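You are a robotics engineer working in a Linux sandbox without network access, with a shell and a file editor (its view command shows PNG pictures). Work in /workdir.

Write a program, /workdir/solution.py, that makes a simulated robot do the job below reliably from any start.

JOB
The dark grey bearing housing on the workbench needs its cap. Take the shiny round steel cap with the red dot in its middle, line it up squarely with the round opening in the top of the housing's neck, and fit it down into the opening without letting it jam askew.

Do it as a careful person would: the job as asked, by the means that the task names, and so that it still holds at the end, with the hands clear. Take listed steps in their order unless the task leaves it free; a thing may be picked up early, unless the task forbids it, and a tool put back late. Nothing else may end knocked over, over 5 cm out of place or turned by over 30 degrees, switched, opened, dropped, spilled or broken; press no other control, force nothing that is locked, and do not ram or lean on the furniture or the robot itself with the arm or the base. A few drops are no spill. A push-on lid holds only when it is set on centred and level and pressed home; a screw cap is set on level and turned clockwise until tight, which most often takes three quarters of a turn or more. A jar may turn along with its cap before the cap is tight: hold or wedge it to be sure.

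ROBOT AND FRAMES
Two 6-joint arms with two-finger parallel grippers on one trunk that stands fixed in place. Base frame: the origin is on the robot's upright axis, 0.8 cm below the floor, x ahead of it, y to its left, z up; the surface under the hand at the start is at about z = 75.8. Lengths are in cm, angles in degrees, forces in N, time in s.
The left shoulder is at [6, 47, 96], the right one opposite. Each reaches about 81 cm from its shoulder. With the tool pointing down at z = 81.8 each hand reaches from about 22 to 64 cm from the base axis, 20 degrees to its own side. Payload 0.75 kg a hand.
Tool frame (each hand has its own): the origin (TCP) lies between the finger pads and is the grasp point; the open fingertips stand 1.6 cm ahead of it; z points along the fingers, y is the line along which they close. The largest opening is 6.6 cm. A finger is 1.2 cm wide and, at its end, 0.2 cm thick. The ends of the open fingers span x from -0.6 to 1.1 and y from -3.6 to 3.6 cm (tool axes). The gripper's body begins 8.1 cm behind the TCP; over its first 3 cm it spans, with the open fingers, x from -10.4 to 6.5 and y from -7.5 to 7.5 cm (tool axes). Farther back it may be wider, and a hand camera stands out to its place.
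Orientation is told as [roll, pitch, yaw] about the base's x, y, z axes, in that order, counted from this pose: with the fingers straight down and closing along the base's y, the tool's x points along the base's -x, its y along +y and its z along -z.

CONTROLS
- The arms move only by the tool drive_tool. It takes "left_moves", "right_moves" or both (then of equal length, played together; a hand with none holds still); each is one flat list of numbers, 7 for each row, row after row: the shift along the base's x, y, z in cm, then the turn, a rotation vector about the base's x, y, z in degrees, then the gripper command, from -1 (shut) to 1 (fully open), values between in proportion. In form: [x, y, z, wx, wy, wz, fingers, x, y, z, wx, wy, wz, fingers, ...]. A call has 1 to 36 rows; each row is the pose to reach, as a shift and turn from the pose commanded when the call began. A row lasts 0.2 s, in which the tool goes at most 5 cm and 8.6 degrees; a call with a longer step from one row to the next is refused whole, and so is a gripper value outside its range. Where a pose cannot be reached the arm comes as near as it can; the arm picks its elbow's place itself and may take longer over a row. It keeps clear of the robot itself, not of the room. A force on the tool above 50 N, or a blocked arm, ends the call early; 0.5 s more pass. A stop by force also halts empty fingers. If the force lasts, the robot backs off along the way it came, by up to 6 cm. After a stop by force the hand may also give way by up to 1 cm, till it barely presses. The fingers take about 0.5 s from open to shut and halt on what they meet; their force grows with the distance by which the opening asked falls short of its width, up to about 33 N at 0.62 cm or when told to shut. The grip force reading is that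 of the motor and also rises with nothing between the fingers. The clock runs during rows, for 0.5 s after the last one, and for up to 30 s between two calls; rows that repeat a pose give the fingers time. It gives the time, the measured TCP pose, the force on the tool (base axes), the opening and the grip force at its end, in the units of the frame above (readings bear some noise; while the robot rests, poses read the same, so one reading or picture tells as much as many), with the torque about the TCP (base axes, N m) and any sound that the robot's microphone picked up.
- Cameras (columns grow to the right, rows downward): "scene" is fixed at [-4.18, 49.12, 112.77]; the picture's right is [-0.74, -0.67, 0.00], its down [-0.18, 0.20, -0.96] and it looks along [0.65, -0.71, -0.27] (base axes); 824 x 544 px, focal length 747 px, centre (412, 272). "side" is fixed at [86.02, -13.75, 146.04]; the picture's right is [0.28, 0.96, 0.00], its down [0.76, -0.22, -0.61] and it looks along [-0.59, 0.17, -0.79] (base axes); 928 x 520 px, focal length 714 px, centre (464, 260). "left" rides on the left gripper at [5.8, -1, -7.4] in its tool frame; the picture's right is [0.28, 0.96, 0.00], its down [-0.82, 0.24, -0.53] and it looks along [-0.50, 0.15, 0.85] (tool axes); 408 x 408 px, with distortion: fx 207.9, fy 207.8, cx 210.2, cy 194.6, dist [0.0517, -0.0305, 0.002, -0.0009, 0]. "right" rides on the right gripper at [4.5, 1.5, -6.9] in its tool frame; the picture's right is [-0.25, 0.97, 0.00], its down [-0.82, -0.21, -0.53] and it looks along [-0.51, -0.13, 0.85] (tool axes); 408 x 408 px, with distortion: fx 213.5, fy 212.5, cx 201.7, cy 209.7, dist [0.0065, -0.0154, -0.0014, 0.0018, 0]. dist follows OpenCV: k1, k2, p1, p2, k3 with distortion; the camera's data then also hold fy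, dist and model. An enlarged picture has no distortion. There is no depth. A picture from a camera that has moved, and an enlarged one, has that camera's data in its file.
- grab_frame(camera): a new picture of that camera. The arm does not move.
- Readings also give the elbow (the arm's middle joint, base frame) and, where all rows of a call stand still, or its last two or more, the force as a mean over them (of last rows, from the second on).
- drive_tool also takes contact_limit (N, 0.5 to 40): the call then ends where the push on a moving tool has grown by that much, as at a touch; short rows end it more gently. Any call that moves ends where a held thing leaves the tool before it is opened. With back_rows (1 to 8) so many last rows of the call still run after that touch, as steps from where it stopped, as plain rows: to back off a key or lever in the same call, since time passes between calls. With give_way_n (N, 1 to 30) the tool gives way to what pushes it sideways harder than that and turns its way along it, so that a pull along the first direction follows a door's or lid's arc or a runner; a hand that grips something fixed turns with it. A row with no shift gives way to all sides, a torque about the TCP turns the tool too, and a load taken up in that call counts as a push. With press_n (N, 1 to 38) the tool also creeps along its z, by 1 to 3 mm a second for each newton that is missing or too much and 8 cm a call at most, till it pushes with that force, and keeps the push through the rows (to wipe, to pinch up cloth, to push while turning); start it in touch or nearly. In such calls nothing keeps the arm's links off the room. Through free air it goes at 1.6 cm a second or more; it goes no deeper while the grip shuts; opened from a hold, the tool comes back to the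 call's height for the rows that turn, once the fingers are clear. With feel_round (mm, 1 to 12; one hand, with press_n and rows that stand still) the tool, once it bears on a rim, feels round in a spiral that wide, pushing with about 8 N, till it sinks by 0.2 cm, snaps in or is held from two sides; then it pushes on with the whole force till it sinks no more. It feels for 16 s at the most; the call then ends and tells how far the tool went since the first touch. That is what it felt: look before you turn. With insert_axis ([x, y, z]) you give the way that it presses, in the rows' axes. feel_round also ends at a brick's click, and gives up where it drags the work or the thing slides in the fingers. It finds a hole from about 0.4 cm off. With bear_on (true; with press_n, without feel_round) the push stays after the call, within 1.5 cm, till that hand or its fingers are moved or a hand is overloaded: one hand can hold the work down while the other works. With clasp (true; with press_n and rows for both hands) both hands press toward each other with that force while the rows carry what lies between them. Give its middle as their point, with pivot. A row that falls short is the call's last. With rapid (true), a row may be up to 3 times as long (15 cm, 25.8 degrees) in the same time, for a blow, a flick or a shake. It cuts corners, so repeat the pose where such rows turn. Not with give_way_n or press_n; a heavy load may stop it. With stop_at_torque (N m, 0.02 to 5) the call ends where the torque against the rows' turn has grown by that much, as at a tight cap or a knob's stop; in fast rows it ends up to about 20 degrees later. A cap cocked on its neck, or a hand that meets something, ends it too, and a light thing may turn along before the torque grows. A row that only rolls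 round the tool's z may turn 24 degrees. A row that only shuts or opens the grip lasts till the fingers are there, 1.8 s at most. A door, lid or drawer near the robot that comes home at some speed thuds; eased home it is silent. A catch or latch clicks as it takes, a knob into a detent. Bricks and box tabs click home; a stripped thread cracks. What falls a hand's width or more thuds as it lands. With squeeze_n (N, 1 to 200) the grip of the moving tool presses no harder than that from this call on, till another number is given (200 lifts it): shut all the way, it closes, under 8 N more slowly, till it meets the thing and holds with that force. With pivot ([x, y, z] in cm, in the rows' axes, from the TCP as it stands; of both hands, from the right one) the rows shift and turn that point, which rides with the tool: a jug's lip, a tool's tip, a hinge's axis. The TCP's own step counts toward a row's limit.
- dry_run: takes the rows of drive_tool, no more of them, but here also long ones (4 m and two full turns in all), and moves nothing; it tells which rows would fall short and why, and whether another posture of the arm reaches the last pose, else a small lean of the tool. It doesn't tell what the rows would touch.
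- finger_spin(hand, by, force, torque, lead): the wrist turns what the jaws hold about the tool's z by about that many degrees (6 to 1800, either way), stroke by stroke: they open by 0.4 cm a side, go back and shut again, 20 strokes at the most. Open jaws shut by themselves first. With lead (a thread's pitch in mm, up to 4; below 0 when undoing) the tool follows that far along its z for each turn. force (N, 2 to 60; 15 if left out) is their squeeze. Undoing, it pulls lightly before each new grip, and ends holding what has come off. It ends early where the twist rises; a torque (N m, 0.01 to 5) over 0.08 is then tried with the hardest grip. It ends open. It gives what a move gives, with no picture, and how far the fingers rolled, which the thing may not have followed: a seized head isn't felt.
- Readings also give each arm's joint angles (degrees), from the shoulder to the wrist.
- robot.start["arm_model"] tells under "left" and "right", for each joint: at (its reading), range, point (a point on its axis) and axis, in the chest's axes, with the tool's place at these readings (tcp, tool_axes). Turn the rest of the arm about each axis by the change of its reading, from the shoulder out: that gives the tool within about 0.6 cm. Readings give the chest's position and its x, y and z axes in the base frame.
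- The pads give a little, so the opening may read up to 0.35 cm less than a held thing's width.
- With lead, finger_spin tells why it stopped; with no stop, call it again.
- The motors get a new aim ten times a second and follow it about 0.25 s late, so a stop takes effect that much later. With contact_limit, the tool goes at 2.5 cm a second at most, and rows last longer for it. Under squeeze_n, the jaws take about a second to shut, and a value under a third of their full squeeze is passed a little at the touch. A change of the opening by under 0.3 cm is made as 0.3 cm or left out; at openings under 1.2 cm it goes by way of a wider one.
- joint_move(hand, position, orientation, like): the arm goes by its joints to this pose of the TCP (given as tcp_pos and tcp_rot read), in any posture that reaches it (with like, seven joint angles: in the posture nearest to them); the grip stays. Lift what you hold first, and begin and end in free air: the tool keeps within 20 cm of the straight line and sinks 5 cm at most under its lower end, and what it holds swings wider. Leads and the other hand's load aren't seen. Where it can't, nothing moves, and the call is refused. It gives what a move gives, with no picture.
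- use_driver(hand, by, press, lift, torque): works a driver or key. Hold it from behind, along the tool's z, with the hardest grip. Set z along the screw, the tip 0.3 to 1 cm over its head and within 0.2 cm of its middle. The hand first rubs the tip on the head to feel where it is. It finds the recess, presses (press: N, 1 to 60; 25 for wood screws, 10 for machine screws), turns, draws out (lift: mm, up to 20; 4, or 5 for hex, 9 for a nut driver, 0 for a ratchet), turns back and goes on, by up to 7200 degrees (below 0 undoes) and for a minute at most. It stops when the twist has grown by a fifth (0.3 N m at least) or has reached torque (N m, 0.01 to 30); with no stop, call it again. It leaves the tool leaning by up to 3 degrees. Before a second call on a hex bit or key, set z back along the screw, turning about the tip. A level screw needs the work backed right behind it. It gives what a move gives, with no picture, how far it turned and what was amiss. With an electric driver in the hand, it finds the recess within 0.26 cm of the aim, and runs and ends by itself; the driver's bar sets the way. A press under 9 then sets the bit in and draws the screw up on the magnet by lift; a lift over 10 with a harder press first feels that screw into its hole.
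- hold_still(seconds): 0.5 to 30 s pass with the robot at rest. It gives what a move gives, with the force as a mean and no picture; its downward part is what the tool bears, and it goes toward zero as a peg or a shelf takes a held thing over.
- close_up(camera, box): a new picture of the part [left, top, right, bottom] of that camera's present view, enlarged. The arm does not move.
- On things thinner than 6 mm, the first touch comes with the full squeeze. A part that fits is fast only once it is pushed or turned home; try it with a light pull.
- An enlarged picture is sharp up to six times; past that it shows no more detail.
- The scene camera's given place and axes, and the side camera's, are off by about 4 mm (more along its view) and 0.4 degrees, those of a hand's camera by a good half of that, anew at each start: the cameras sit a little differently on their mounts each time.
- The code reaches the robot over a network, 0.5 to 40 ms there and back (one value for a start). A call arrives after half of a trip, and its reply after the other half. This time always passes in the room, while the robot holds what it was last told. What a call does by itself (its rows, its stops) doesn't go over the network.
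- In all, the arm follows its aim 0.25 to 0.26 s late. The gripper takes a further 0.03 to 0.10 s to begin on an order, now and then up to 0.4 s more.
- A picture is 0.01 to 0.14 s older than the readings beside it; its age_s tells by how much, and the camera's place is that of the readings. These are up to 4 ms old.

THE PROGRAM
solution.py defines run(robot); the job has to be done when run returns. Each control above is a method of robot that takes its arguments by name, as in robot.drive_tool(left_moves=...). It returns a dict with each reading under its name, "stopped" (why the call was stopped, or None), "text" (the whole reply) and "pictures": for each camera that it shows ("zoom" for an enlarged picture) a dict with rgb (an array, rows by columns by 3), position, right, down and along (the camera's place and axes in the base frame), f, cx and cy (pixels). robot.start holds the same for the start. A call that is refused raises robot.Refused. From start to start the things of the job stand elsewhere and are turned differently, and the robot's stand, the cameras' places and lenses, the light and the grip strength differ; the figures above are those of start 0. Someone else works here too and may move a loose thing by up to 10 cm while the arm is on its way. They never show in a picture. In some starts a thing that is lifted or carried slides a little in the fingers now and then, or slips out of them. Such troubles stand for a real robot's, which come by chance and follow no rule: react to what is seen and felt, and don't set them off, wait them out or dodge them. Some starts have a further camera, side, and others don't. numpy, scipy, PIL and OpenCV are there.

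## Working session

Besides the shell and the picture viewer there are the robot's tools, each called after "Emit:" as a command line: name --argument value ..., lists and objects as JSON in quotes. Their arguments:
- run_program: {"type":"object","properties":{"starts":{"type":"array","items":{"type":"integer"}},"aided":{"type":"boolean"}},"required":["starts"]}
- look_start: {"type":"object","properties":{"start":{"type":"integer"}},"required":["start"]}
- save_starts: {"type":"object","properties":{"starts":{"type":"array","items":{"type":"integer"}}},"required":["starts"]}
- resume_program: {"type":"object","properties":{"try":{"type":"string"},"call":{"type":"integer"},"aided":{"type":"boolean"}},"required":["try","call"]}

Start 0 reads:
time: 0.0
left_tcp_pos: [32.9, 13.04, 102.39]
left_tcp_rot: [0.6, 0.5, 0.0]
left_ft_force: [-0.3, 0.5, -0.3]
left_wrist_torque: [0.02, 0.0, 0.02]
left_grip_width: 6.6
left_gripper_force: 0.1
left_joint angles: [51.6, 15.2, 0.0, 76.7, 0.1, 88.9, 51.5]
left_elbow: [14.5, 36.3, 123.37]
right_tcp_pos: [32.05, -15.16, 105.17]
right_tcp_rot: [-0.7, 0.5, 0.0]
right_ft_force: [0.6, 0.1, 0.4]
right_wrist_torque: [0.06, -0.02, 0.02]
right_grip_width: 6.6
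right_gripper_force: 0.0
right_joint angles: [50.7, 10.7, 0.0, 77.9, 0.0, 92.3, 50.6]
right_elbow: [13.22, -38.19, 124.39]
chest position: [0.0, 0.0, 95.99]
chest axes: [[1.0, 0.0, 0.0], [0.0, 1.0, 0.0], [0.0, 0.0, 1.0]]
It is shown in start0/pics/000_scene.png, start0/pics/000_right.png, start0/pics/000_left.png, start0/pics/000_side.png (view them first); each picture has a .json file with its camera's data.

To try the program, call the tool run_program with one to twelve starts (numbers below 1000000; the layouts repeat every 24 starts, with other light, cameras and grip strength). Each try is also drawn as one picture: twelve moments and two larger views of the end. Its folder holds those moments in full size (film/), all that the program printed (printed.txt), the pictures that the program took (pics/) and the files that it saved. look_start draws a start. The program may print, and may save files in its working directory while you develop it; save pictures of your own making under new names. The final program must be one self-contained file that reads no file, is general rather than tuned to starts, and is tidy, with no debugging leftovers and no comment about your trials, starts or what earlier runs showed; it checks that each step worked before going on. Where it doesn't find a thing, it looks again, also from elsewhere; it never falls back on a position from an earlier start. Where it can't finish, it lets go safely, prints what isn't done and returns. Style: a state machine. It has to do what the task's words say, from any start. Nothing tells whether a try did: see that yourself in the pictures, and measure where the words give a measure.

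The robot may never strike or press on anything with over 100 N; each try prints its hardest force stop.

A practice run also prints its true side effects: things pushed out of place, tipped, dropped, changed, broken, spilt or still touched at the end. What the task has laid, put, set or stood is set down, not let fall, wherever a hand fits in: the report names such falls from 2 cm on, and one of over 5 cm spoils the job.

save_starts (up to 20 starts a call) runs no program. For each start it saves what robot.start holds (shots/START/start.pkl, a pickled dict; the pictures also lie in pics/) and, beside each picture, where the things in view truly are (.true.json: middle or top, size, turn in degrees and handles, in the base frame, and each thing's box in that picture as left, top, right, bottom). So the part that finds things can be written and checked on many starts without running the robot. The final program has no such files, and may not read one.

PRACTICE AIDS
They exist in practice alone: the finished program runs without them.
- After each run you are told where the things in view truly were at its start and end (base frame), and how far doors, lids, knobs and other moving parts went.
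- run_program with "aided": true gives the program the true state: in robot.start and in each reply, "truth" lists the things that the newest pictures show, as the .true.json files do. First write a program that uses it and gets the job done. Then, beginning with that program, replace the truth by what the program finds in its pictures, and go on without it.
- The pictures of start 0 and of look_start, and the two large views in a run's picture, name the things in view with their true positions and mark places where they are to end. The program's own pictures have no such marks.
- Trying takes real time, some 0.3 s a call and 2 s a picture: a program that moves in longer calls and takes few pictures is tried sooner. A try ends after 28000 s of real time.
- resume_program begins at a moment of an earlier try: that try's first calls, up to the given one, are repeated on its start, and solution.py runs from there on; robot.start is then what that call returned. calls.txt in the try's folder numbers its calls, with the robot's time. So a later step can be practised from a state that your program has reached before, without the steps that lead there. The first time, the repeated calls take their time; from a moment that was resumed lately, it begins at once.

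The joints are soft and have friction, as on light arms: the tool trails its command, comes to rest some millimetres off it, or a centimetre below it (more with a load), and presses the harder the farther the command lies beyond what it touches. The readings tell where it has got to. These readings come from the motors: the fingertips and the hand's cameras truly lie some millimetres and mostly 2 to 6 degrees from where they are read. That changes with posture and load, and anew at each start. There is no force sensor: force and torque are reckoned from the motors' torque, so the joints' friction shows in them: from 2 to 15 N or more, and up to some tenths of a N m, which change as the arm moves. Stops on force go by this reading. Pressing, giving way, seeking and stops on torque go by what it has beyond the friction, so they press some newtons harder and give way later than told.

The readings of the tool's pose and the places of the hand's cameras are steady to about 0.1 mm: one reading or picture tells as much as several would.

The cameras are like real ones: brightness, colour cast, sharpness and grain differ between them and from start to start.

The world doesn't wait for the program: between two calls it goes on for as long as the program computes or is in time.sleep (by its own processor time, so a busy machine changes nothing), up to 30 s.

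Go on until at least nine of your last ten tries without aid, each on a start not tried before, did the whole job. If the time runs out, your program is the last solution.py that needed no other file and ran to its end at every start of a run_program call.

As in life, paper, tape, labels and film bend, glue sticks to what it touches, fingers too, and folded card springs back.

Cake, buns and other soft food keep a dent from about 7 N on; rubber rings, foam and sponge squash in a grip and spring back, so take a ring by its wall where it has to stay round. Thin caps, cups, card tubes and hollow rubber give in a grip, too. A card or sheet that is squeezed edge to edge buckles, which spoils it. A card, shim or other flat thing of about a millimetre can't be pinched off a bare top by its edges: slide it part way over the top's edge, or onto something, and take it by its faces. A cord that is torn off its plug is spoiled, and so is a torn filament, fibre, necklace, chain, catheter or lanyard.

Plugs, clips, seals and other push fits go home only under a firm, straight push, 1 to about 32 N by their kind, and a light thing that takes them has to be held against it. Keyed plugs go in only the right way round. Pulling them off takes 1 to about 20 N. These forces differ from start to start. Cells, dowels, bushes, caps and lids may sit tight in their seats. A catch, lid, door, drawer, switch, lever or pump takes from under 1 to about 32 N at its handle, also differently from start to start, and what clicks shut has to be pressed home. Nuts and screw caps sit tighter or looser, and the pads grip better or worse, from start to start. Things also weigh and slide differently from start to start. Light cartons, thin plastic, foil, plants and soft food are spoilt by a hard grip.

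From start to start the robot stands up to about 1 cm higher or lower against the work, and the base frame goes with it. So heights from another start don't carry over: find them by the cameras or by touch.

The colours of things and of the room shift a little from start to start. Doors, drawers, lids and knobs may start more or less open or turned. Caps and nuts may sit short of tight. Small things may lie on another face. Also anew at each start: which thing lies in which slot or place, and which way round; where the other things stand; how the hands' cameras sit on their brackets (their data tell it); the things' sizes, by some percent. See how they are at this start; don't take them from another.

```bash
cd /workdir; ls -laR . | head -50; for f in start0/pics/*.json; do echo $f; cat $f; echo; done; nproc; free -g; python3 -c "import cv2, scipy, numpy; print(cv2.__version__, scipy.__version__, numpy.__version__)"
```

```text
.:
total 16
drwxr-xr-x  4 agent agent 4096 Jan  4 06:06 .
drwxr-xr-x 22 root  root  4096 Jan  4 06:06 ..
drwxr-xr-x  2 agent agent 4096 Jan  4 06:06 pics
drwxr-xr-x  3 agent agent 4096 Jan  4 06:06 start0

./pics:
total 8
drwxr-xr-x 2 agent agent 4096 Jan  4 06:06 .
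drwxr-xr-x 4 agent agent 4096 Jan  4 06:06 ..

./start0:
total 12
drwxr-xr-x 3 agent agent 4096 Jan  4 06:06 .
drwxr-xr-x 4 agent agent 4096 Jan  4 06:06 ..
drwxr-xr-x 2 agent agent 4096 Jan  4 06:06 pics

./start0/pics:
total 1744
drwxr-xr-x 2 agent agent   4096 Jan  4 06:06 .
drwxr-xr-x 3 agent agent   4096 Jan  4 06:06 ..
-rw-r--r-- 1 agent agent    274 Jan  1  1970 000_left.json
-rw-r--r-- 1 agent agent 249440 Jan  1  1970 000_left.png
-rw-r--r-- 1 agent agent    276 Jan  1  1970 000_right.json
-rw-r--r-- 1 agent agent 263222 Jan  1  1970 000_right.png
-rw-r--r-- 1 agent agent    195 Jan  1  1970 000_scene.json
-rw-r--r-- 1 agent agent 574851 Jan  1  1970 000_scene.png
-rw-r--r-- 1 agent agent    196 Jan  1  1970 000_side.json
-rw-r--r-- 1 agent agent 663964 Jan  1  1970 000_side.png
start0/pics/000_left.json
{"position": [27.21, 12.08, 109.74], "right": [-0.2813, 0.9595, 0.0132], "down": [0.8213, 0.2337, 0.5205], "along": [0.4963, 0.1572, -0.8538], "f": 207.9, "cx": 210.2, "cy": 194.6, "fy": 207.8, "dist": [0.0517, -0.0305, 0.002, -0.0009, 0], "model": "radial", "age_s": 0.068}
start0/pics/000_right.json
{"position": [27.6, -13.52, 111.99], "right": [0.2458, 0.9693, -0.0133], "down": [0.8272, -0.2026, 0.524], "along": [0.5052, -0.1398, -0.8516], "f": 213.5, "cx": 201.7, "cy": 209.7, "fy": 212.5, "dist": [0.0065, -0.0154, -0.0014, 0.0018, 0], "model": "radial", "age_s": 0.067}
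start0/pics/000_scene.json
{"position": [-4.18, 49.12, 112.77], "right": [-0.7392, -0.6735, 0.0], "down": [-0.182, 0.1998, -0.9628], "along": [0.6484, -0.7117, -0.2703], "f": 747.3, "cx": 412.0, "cy": 272.0, "age_s": 0.09}
start0/pics/000_side.json
{"position": [86.02, -13.75, 146.04], "right": [0.2797, 0.9601, 0.0], "down": [0.7577, -0.2207, -0.6141], "along": [-0.5896, 0.1718, -0.7892], "f": 714.3, "cx": 464.0, "cy": 260.0, "age_s": 0.083}
2
               total        used        free      shared  buff/cache   available
Mem:               3           0           3           0           0           3
Swap:              0           0           0
4.12.0 1.16.1 2.3.5
```

View /workdir/start0/pics/000_scene.png

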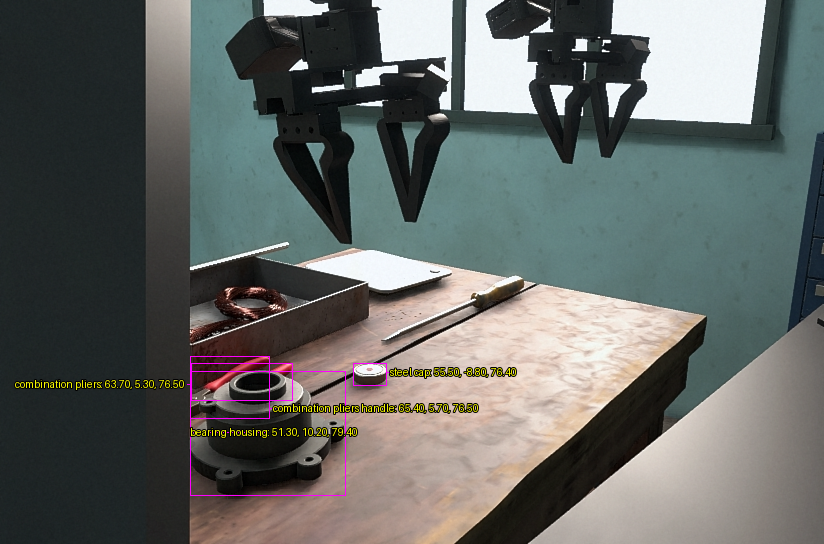

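View /workdir/start0/pics/000_side.png

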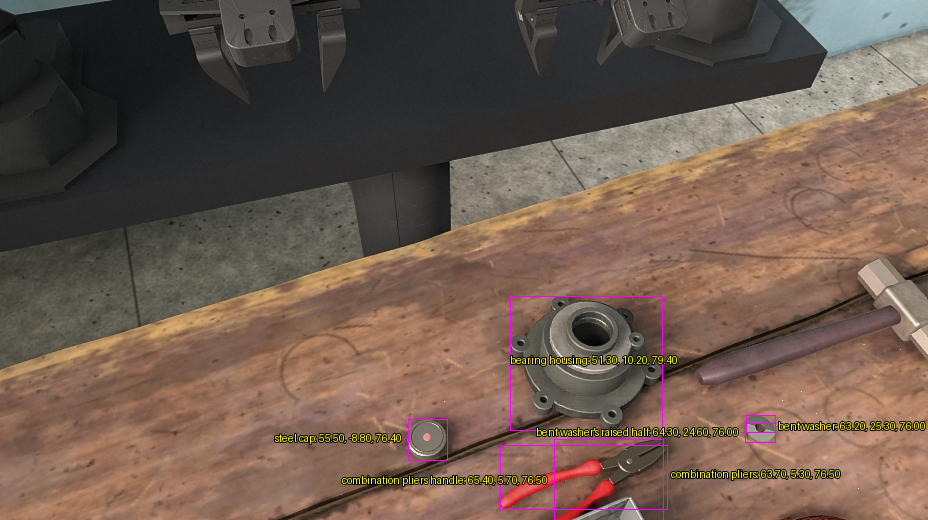

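View /workdir/start0/pics/000_left.png

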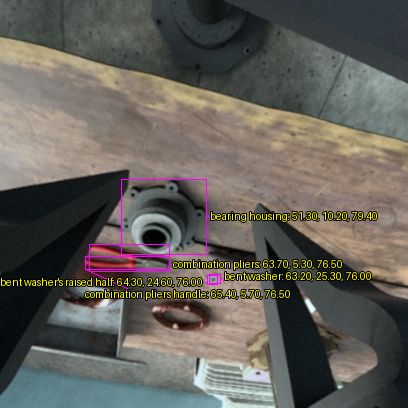

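View /workdir/start0/pics/000_right.png

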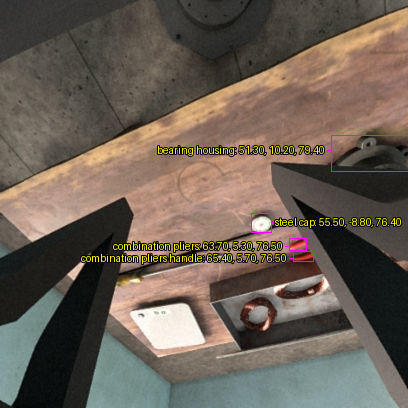

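Emit:
save_starts --starts '[0,1,2,3,4,5,6,7,8,9,10,11,12,13,14,15,16,17,18,19]'

```text
shots/0: start.pkl, pics/000_scene.true.json, pics/000_right.true.json, pics/000_left.true.json, pics/000_side.true.json
shots/1: start.pkl, pics/000_scene.true.json, pics/000_right.true.json, pics/000_left.true.json, pics/000_side.true.json
shots/2: start.pkl, pics/000_scene.true.json, pics/000_right.true.json, pics/000_left.true.json, pics/000_side.true.json
shots/3: start.pkl, pics/000_scene.true.json, pics/000_right.true.json, pics/000_left.true.json, pics/000_side.true.json
shots/4: start.pkl, pics/000_scene.true.json, pics/000_right.true.json, pics/000_left.true.json, pics/000_side.true.json
shots/5: start.pkl, pics/000_scene.true.json, pics/000_right.true.json, pics/000_left.true.json, pics/000_side.true.json
shots/6: start.pkl, pics/000_scene.true.json, pics/000_right.true.json, pics/000_left.true.json, pics/000_side.true.json
shots/7: start.pkl, 
shots/8: start.pkl, pics/000_scene.true.json, pics/000_right.true.json, pics/000_left.true.json, pics/000_side.true.json
shots/9: start.pkl, pics/000_scene.true.json, pics/000_right.true.json, pics/000_left.true.json, pics/000_side.true.json
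shots/10: start.pkl, pics/000_scene.true.json, pics/000_right.true.json, pics/000_left.true.json, pics/000_side.true.json
shots/11: start.pkl, pics/000_scene.true.json, pics/000_right.true.json, pics/000_left.true.json, pics/000_side.true.json
shots/12: start.pkl, pics/000_scene.true.json, pics/000_right.true.json, pics/000_left.true.json, pics/000_side.true.json
shots/13: start.pkl, pics/000_scene.true.json, pics/000_right.true.json, pics/000_left.true.json, pics/000_side.true.json
shots/14: start.pkl, pics/000_scene.true.json, pics/000_right.true.json, pics/000_left.true.json, pics/000_side.true.json
shots/15: start.pkl, pics/000_scene.true.json, pics/000_right.true.json, pics/000_left.true.json, pics/000_side.true.json
shots/16: start.pkl, pics/000_scene.true.json, pics/000_right.true.json, pics/000_left.true.json, pics/000_side.true.json
shots/17: start.pkl, pics/000_scene.true.json, pics/000_right.true.json, pics/000_left.true.json, pics/000_side.true.json
shots/18: start.pkl, pics/000_scene.true.json, pics/000_right.true.json, pics/000_left.true.json, pics/000_side.true.json
shots/19: start.pkl, pics/000_scene.true.json, pics/000_right.true.json, pics/000_left.true.json, pics/000_side.true.json
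```

```bash
cd /workdir; ls -R shots | head -40
```

```text
shots:
0
1
10
11
12
13
14
15
16
17
18
19
2
3
4
5
6
7
8
9

shots/0:
pics
start.pkl

shots/0/pics:
000_left.json
000_left.png
000_left.true.json
000_right.json
000_right.png
000_right.true.json
000_scene.json
000_scene.png
000_scene.true.json
000_side.json
000_side.png
000_side.true.json
```

```bash
cd /workdir; cat shots/0/pics/000_side.true.json; echo; ls shots/7 shots/7/pics; python3 -c "
import pickle
d=pickle.load(open('shots/0/start.pkl','rb'))
for k,v in d.items():
    if k=='pictures':
        for c,p in v.items(): print(c,{a:(b if a!='rgb' else b.shape) for a,b in p.items()})
    else: print(k,repr(v))
"
```

```text
{"time_s": 0.0, "things": [{"name": "steel cap", "centre": [55.5, -8.8, 76.4], "size": [4.0, 4.0, 1.2], "yaw": 96.0, "tilt": 0, "foot_top_z": [75.8, 77.0], "box": [408, 419, 447, 460]}, {"name": "bearing housing", "centre": [51.3, 10.2, 79.4], "size": [15.0, 16.7, 7.2], "yaw": 93.0, "tilt": 0, "foot_top_z": [75.8, 83.0], "box": [510, 296, 662, 430]}, {"name": "combination pliers", "centre": [63.7, 5.3, 76.5], "size": [17.8, 4.2, 1.4], "yaw": 100.0, "tilt": 0, "foot_top_z": [75.8, 77.2], "box": [500, 445, 667, 509]}, {"name": "bent washer", "centre": [63.2, 25.3, 76.0], "size": [1.4, 3.0, 0.4], "yaw": 144.0, "tilt": 0, "foot_top_z": [75.8, 76.2], "box": [746, 415, 775, 432]}, {"name": "combination pliers handle", "centre": [65.4, 5.7, 76.5], "moves": "turns", "axis": [0.0, 0.0, 1.0], "pivot": [63.6, 10.0, 76.4], "now": 0.0, "shut_open": [0.0, 32.0], "box": [554, 439, 663, 520]}, {"name": "bent washer's raised half", "centre": [64.3, 24.6, 76.0], "moves": "turns", "axis": [-0.58, -0.81, 0.0], "pivot": [63.8, 24.9, 76.2], "now": 0.0, "shut_open": [0.0, 30.0], "box": [745, 423, 775, 442]}]}
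shots/7:
pics
start.pkl

shots/7/pics:
000_left.json
000_left.png
000_right.json
000_right.png
000_scene.json
000_scene.png
000_side.json
000_side.png
stopped None
text 'time: 0.0\nleft_tcp_pos: [32.9, 13.04, 102.39]\nleft_tcp_rot: [0.6, 0.5, 0.0]\nleft_ft_force: [-0.3, 0.5, -0.3]\nleft_wrist_torque: [0.02, 0.0, 0.02]\nleft_grip_width: 6.6\nleft_gripper_force: 0.1\nleft_joint angles: [51.6, 15.2, 0.0, 76.7, 0.1, 88.9, 51.5]\nleft_elbow: [14.5, 36.3, 123.37]\nright_tcp_pos: [32.05, -15.16, 105.17]\nright_tcp_rot: [-0.7, 0.5, 0.0]\nright_ft_force: [0.6, 0.1, 0.4]\nright_wrist_torque: [0.06, -0.02, 0.02]\nright_grip_width: 6.6\nright_gripper_force: 0.0\nright_joint angles: [50.7, 10.7, 0.0, 77.9, 0.0, 92.3, 50.6]\nright_elbow: [13.22, -38.19, 124.39]\nchest position: [0.0, 0.0, 95.99]\nchest axes: [[1.0, 0.0, 0.0], [0.0, 1.0, 0.0], [0.0, 0.0, 1.0]]'
time 0.0
left_tcp_pos [32.9, 13.04, 102.39]
left_tcp_rot [0.6, 0.5, 0.0]
left_ft_force [-0.3, 0.5, -0.3]
left_wrist_torque [0.02, 0.0, 0.02]
left_grip_width 6.6
left_gripper_force 0.1
left_joint angles [51.6, 15.2, 0.0, 76.7, 0.1, 88.9, 51.5]
left_elbow [14.5, 36.3, 123.37]
right_tcp_pos [32.05, -15.16, 105.17]
right_tcp_rot [-0.7, 0.5, 0.0]
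right_ft_force [0.6, 0.1, 0.4]
right_wrist_torque [0.06, -0.02, 0.02]
right_grip_width 6.6
right_gripper_force 0.0
right_joint angles [50.7, 10.7, 0.0, 77.9, 0.0, 92.3, 50.6]
right_elbow [13.22, -38.19, 124.39]
chest position [0.0, 0.0, 95.99]
chest axes [[1.0, 0.0, 0.0], [0.0, 1.0, 0.0], [0.0, 0.0, 1.0]]
scene {'position': array([ -4.18,  49.12, 112.77]), 'right': array([-0.7392, -0.6735,  0.    ]), 'down': array([-0.182 ,  0.1998, -0.9628]), 'along': array([ 0.6484, -0.7117, -0.2703]), 'f': 747.3, 'cx': 412.0, 'cy': 272.0, 'age_s': 0.09, 'rgb': (544, 824, 3)}
right {'position': array([ 27.6 , -13.52, 111.99]), 'right': array([ 0.2458,  0.9693, -0.0133]), 'down': array([ 0.8272, -0.2026,  0.524 ]), 'along': array([ 0.5052, -0.1398, -0.8516]), 'f': 213.5, 'cx': 201.7, 'cy': 209.7, 'fy': 212.5, 'dist': array([ 0.0065, -0.0154, -0.0014,  0.0018,  0.    ]), 'model': 'radial', 'age_s': 0.067, 'rgb': (408, 408, 3)}
left {'position': array([ 27.21,  12.08, 109.74]), 'right': array([-0.2813,  0.9595,  0.0132]), 'down': array([0.8213, 0.2337, 0.5205]), 'along': array([ 0.4963,  0.1572, -0.8538]), 'f': 207.9, 'cx': 210.2, 'cy': 194.6, 'fy': 207.8, 'dist': array([ 0.0517, -0.0305,  0.002 , -0.0009,  0.    ]), 'model': 'radial', 'age_s': 0.068, 'rgb': (408, 408, 3)}
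side {'position': array([ 86.02, -13.75, 146.04]), 'right': array([0.2797, 0.9601, 0.    ]), 'down': array([ 0.7577, -0.2207, -0.6141]), 'along': array([-0.5896,  0.1718, -0.7892]), 'f': 714.3, 'cx': 464.0, 'cy': 260.0, 'age_s': 0.083, 'rgb': (520, 928, 3)}
arm_model {'left': {'at': [51.59, 15.22, 0.0, 76.74, 0.08, 88.87, 51.49], 'range': [[-175.0, 175.0], [-104.0, 70.0], [0.0, 0.0], [2.0, 178.0], [-175.0, 175.0], [-105.0, 126.0], [-175.0, 175.0]], 'point': [[6.0, 47.0, -4.81], [6.0, 47.0, 0.0], [6.0, 47.0, 0.0], [14.46, 36.33, 27.38], [26.88, 20.67, 26.7], [33.09, 12.84, 26.36], [32.99, 12.94, 15.89]], 'axis': [[0.0, 0.0, -1.0], [0.7835, 0.6214, 0.0], [0.0, 0.0, 0.0], [0.7835, 0.6214, 0.0], [-0.621, 0.7831, 0.0342], [0.7835, 0.6214, -0.0014], [0.0101, -0.0104, 0.9999]], 'slides': [False, False, False, False, False, False, False], 'tcp': [32.9, 13.04, 6.39], 'tool_axes': [[-1.0, 0.0008, 0.0093], [0.0009, 0.9999, 0.0104], [-0.0093, 0.0104, -0.9999]]}, 'right': {'at': [50.72, 10.7, 0.0, 77.87, -0.04, 92.26, 50.64], 'range': [[-175.0, 175.0], [-104.0, 70.0], [0.0, 0.0], [2.0, 178.0], [-175.0, 175.0], [-105.0, 126.0], [-175.0, 175.0]], 'point': [[6.0, -47.0, -4.8], [6.0, -47.0, 0.0], [6.0, -47.0, 0.0], [13.23, -38.16, 28.37], [25.89, -22.68, 28.87], [32.22, -14.95, 29.12], [32.13, -15.07, 18.64]], 'axis': [[0.0, 0.0, 1.0], [-0.774, 0.6331, 0.0], [0.0, 0.0, 0.0], [-0.774, 0.6331, 0.0], [0.633, 0.7738, 0.0249], [-0.774, 0.6332, -0.0007], [-0.0087, -0.0117, -0.9999]], 'slides': [False, False, False, False, False, False, False], 'tcp': [32.05, -15.18, 9.15], 'tool_axes': [[-1.0, -0.0005, 0.0079], [-0.0006, 0.9999, -0.0117], [-0.0079, -0.0117, -0.9999]]}}
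```

Emit:
save_starts --starts '[20,21,22,23,24,25,26,27,28,29,30,31]'

```text
shots/20: start.pkl, pics/000_scene.true.json, pics/000_right.true.json, pics/000_left.true.json, pics/000_side.true.json
shots/21: start.pkl, pics/000_scene.true.json, pics/000_right.true.json, pics/000_left.true.json, pics/000_side.true.json
shots/22: start.pkl, pics/000_scene.true.json, pics/000_right.true.json, pics/000_left.true.json, pics/000_side.true.json
shots/23: start.pkl, pics/000_scene.true.json, pics/000_right.true.json, pics/000_left.true.json, pics/000_side.true.json
shots/24: start.pkl, pics/000_scene.true.json, pics/000_right.true.json, pics/000_left.true.json, pics/000_side.true.json
shots/25: start.pkl, pics/000_scene.true.json, pics/000_right.true.json, pics/000_left.true.json, pics/000_side.true.json
shots/26: start.pkl, pics/000_scene.true.json, pics/000_right.true.json, pics/000_left.true.json, pics/000_side.true.json
shots/27: start.pkl, pics/000_scene.true.json, pics/000_right.true.json, pics/000_left.true.json, pics/000_side.true.json
shots/28: start.pkl, pics/000_scene.true.json, pics/000_right.true.json, pics/000_left.true.json, pics/000_side.true.json
shots/29: start.pkl, pics/000_scene.true.json, pics/000_right.true.json, pics/000_left.true.json, pics/000_side.true.json
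shots/30: start.pkl, pics/000_scene.true.json, pics/000_right.true.json, pics/000_left.true.json, pics/000_side.true.json
shots/31: start.pkl, 
```

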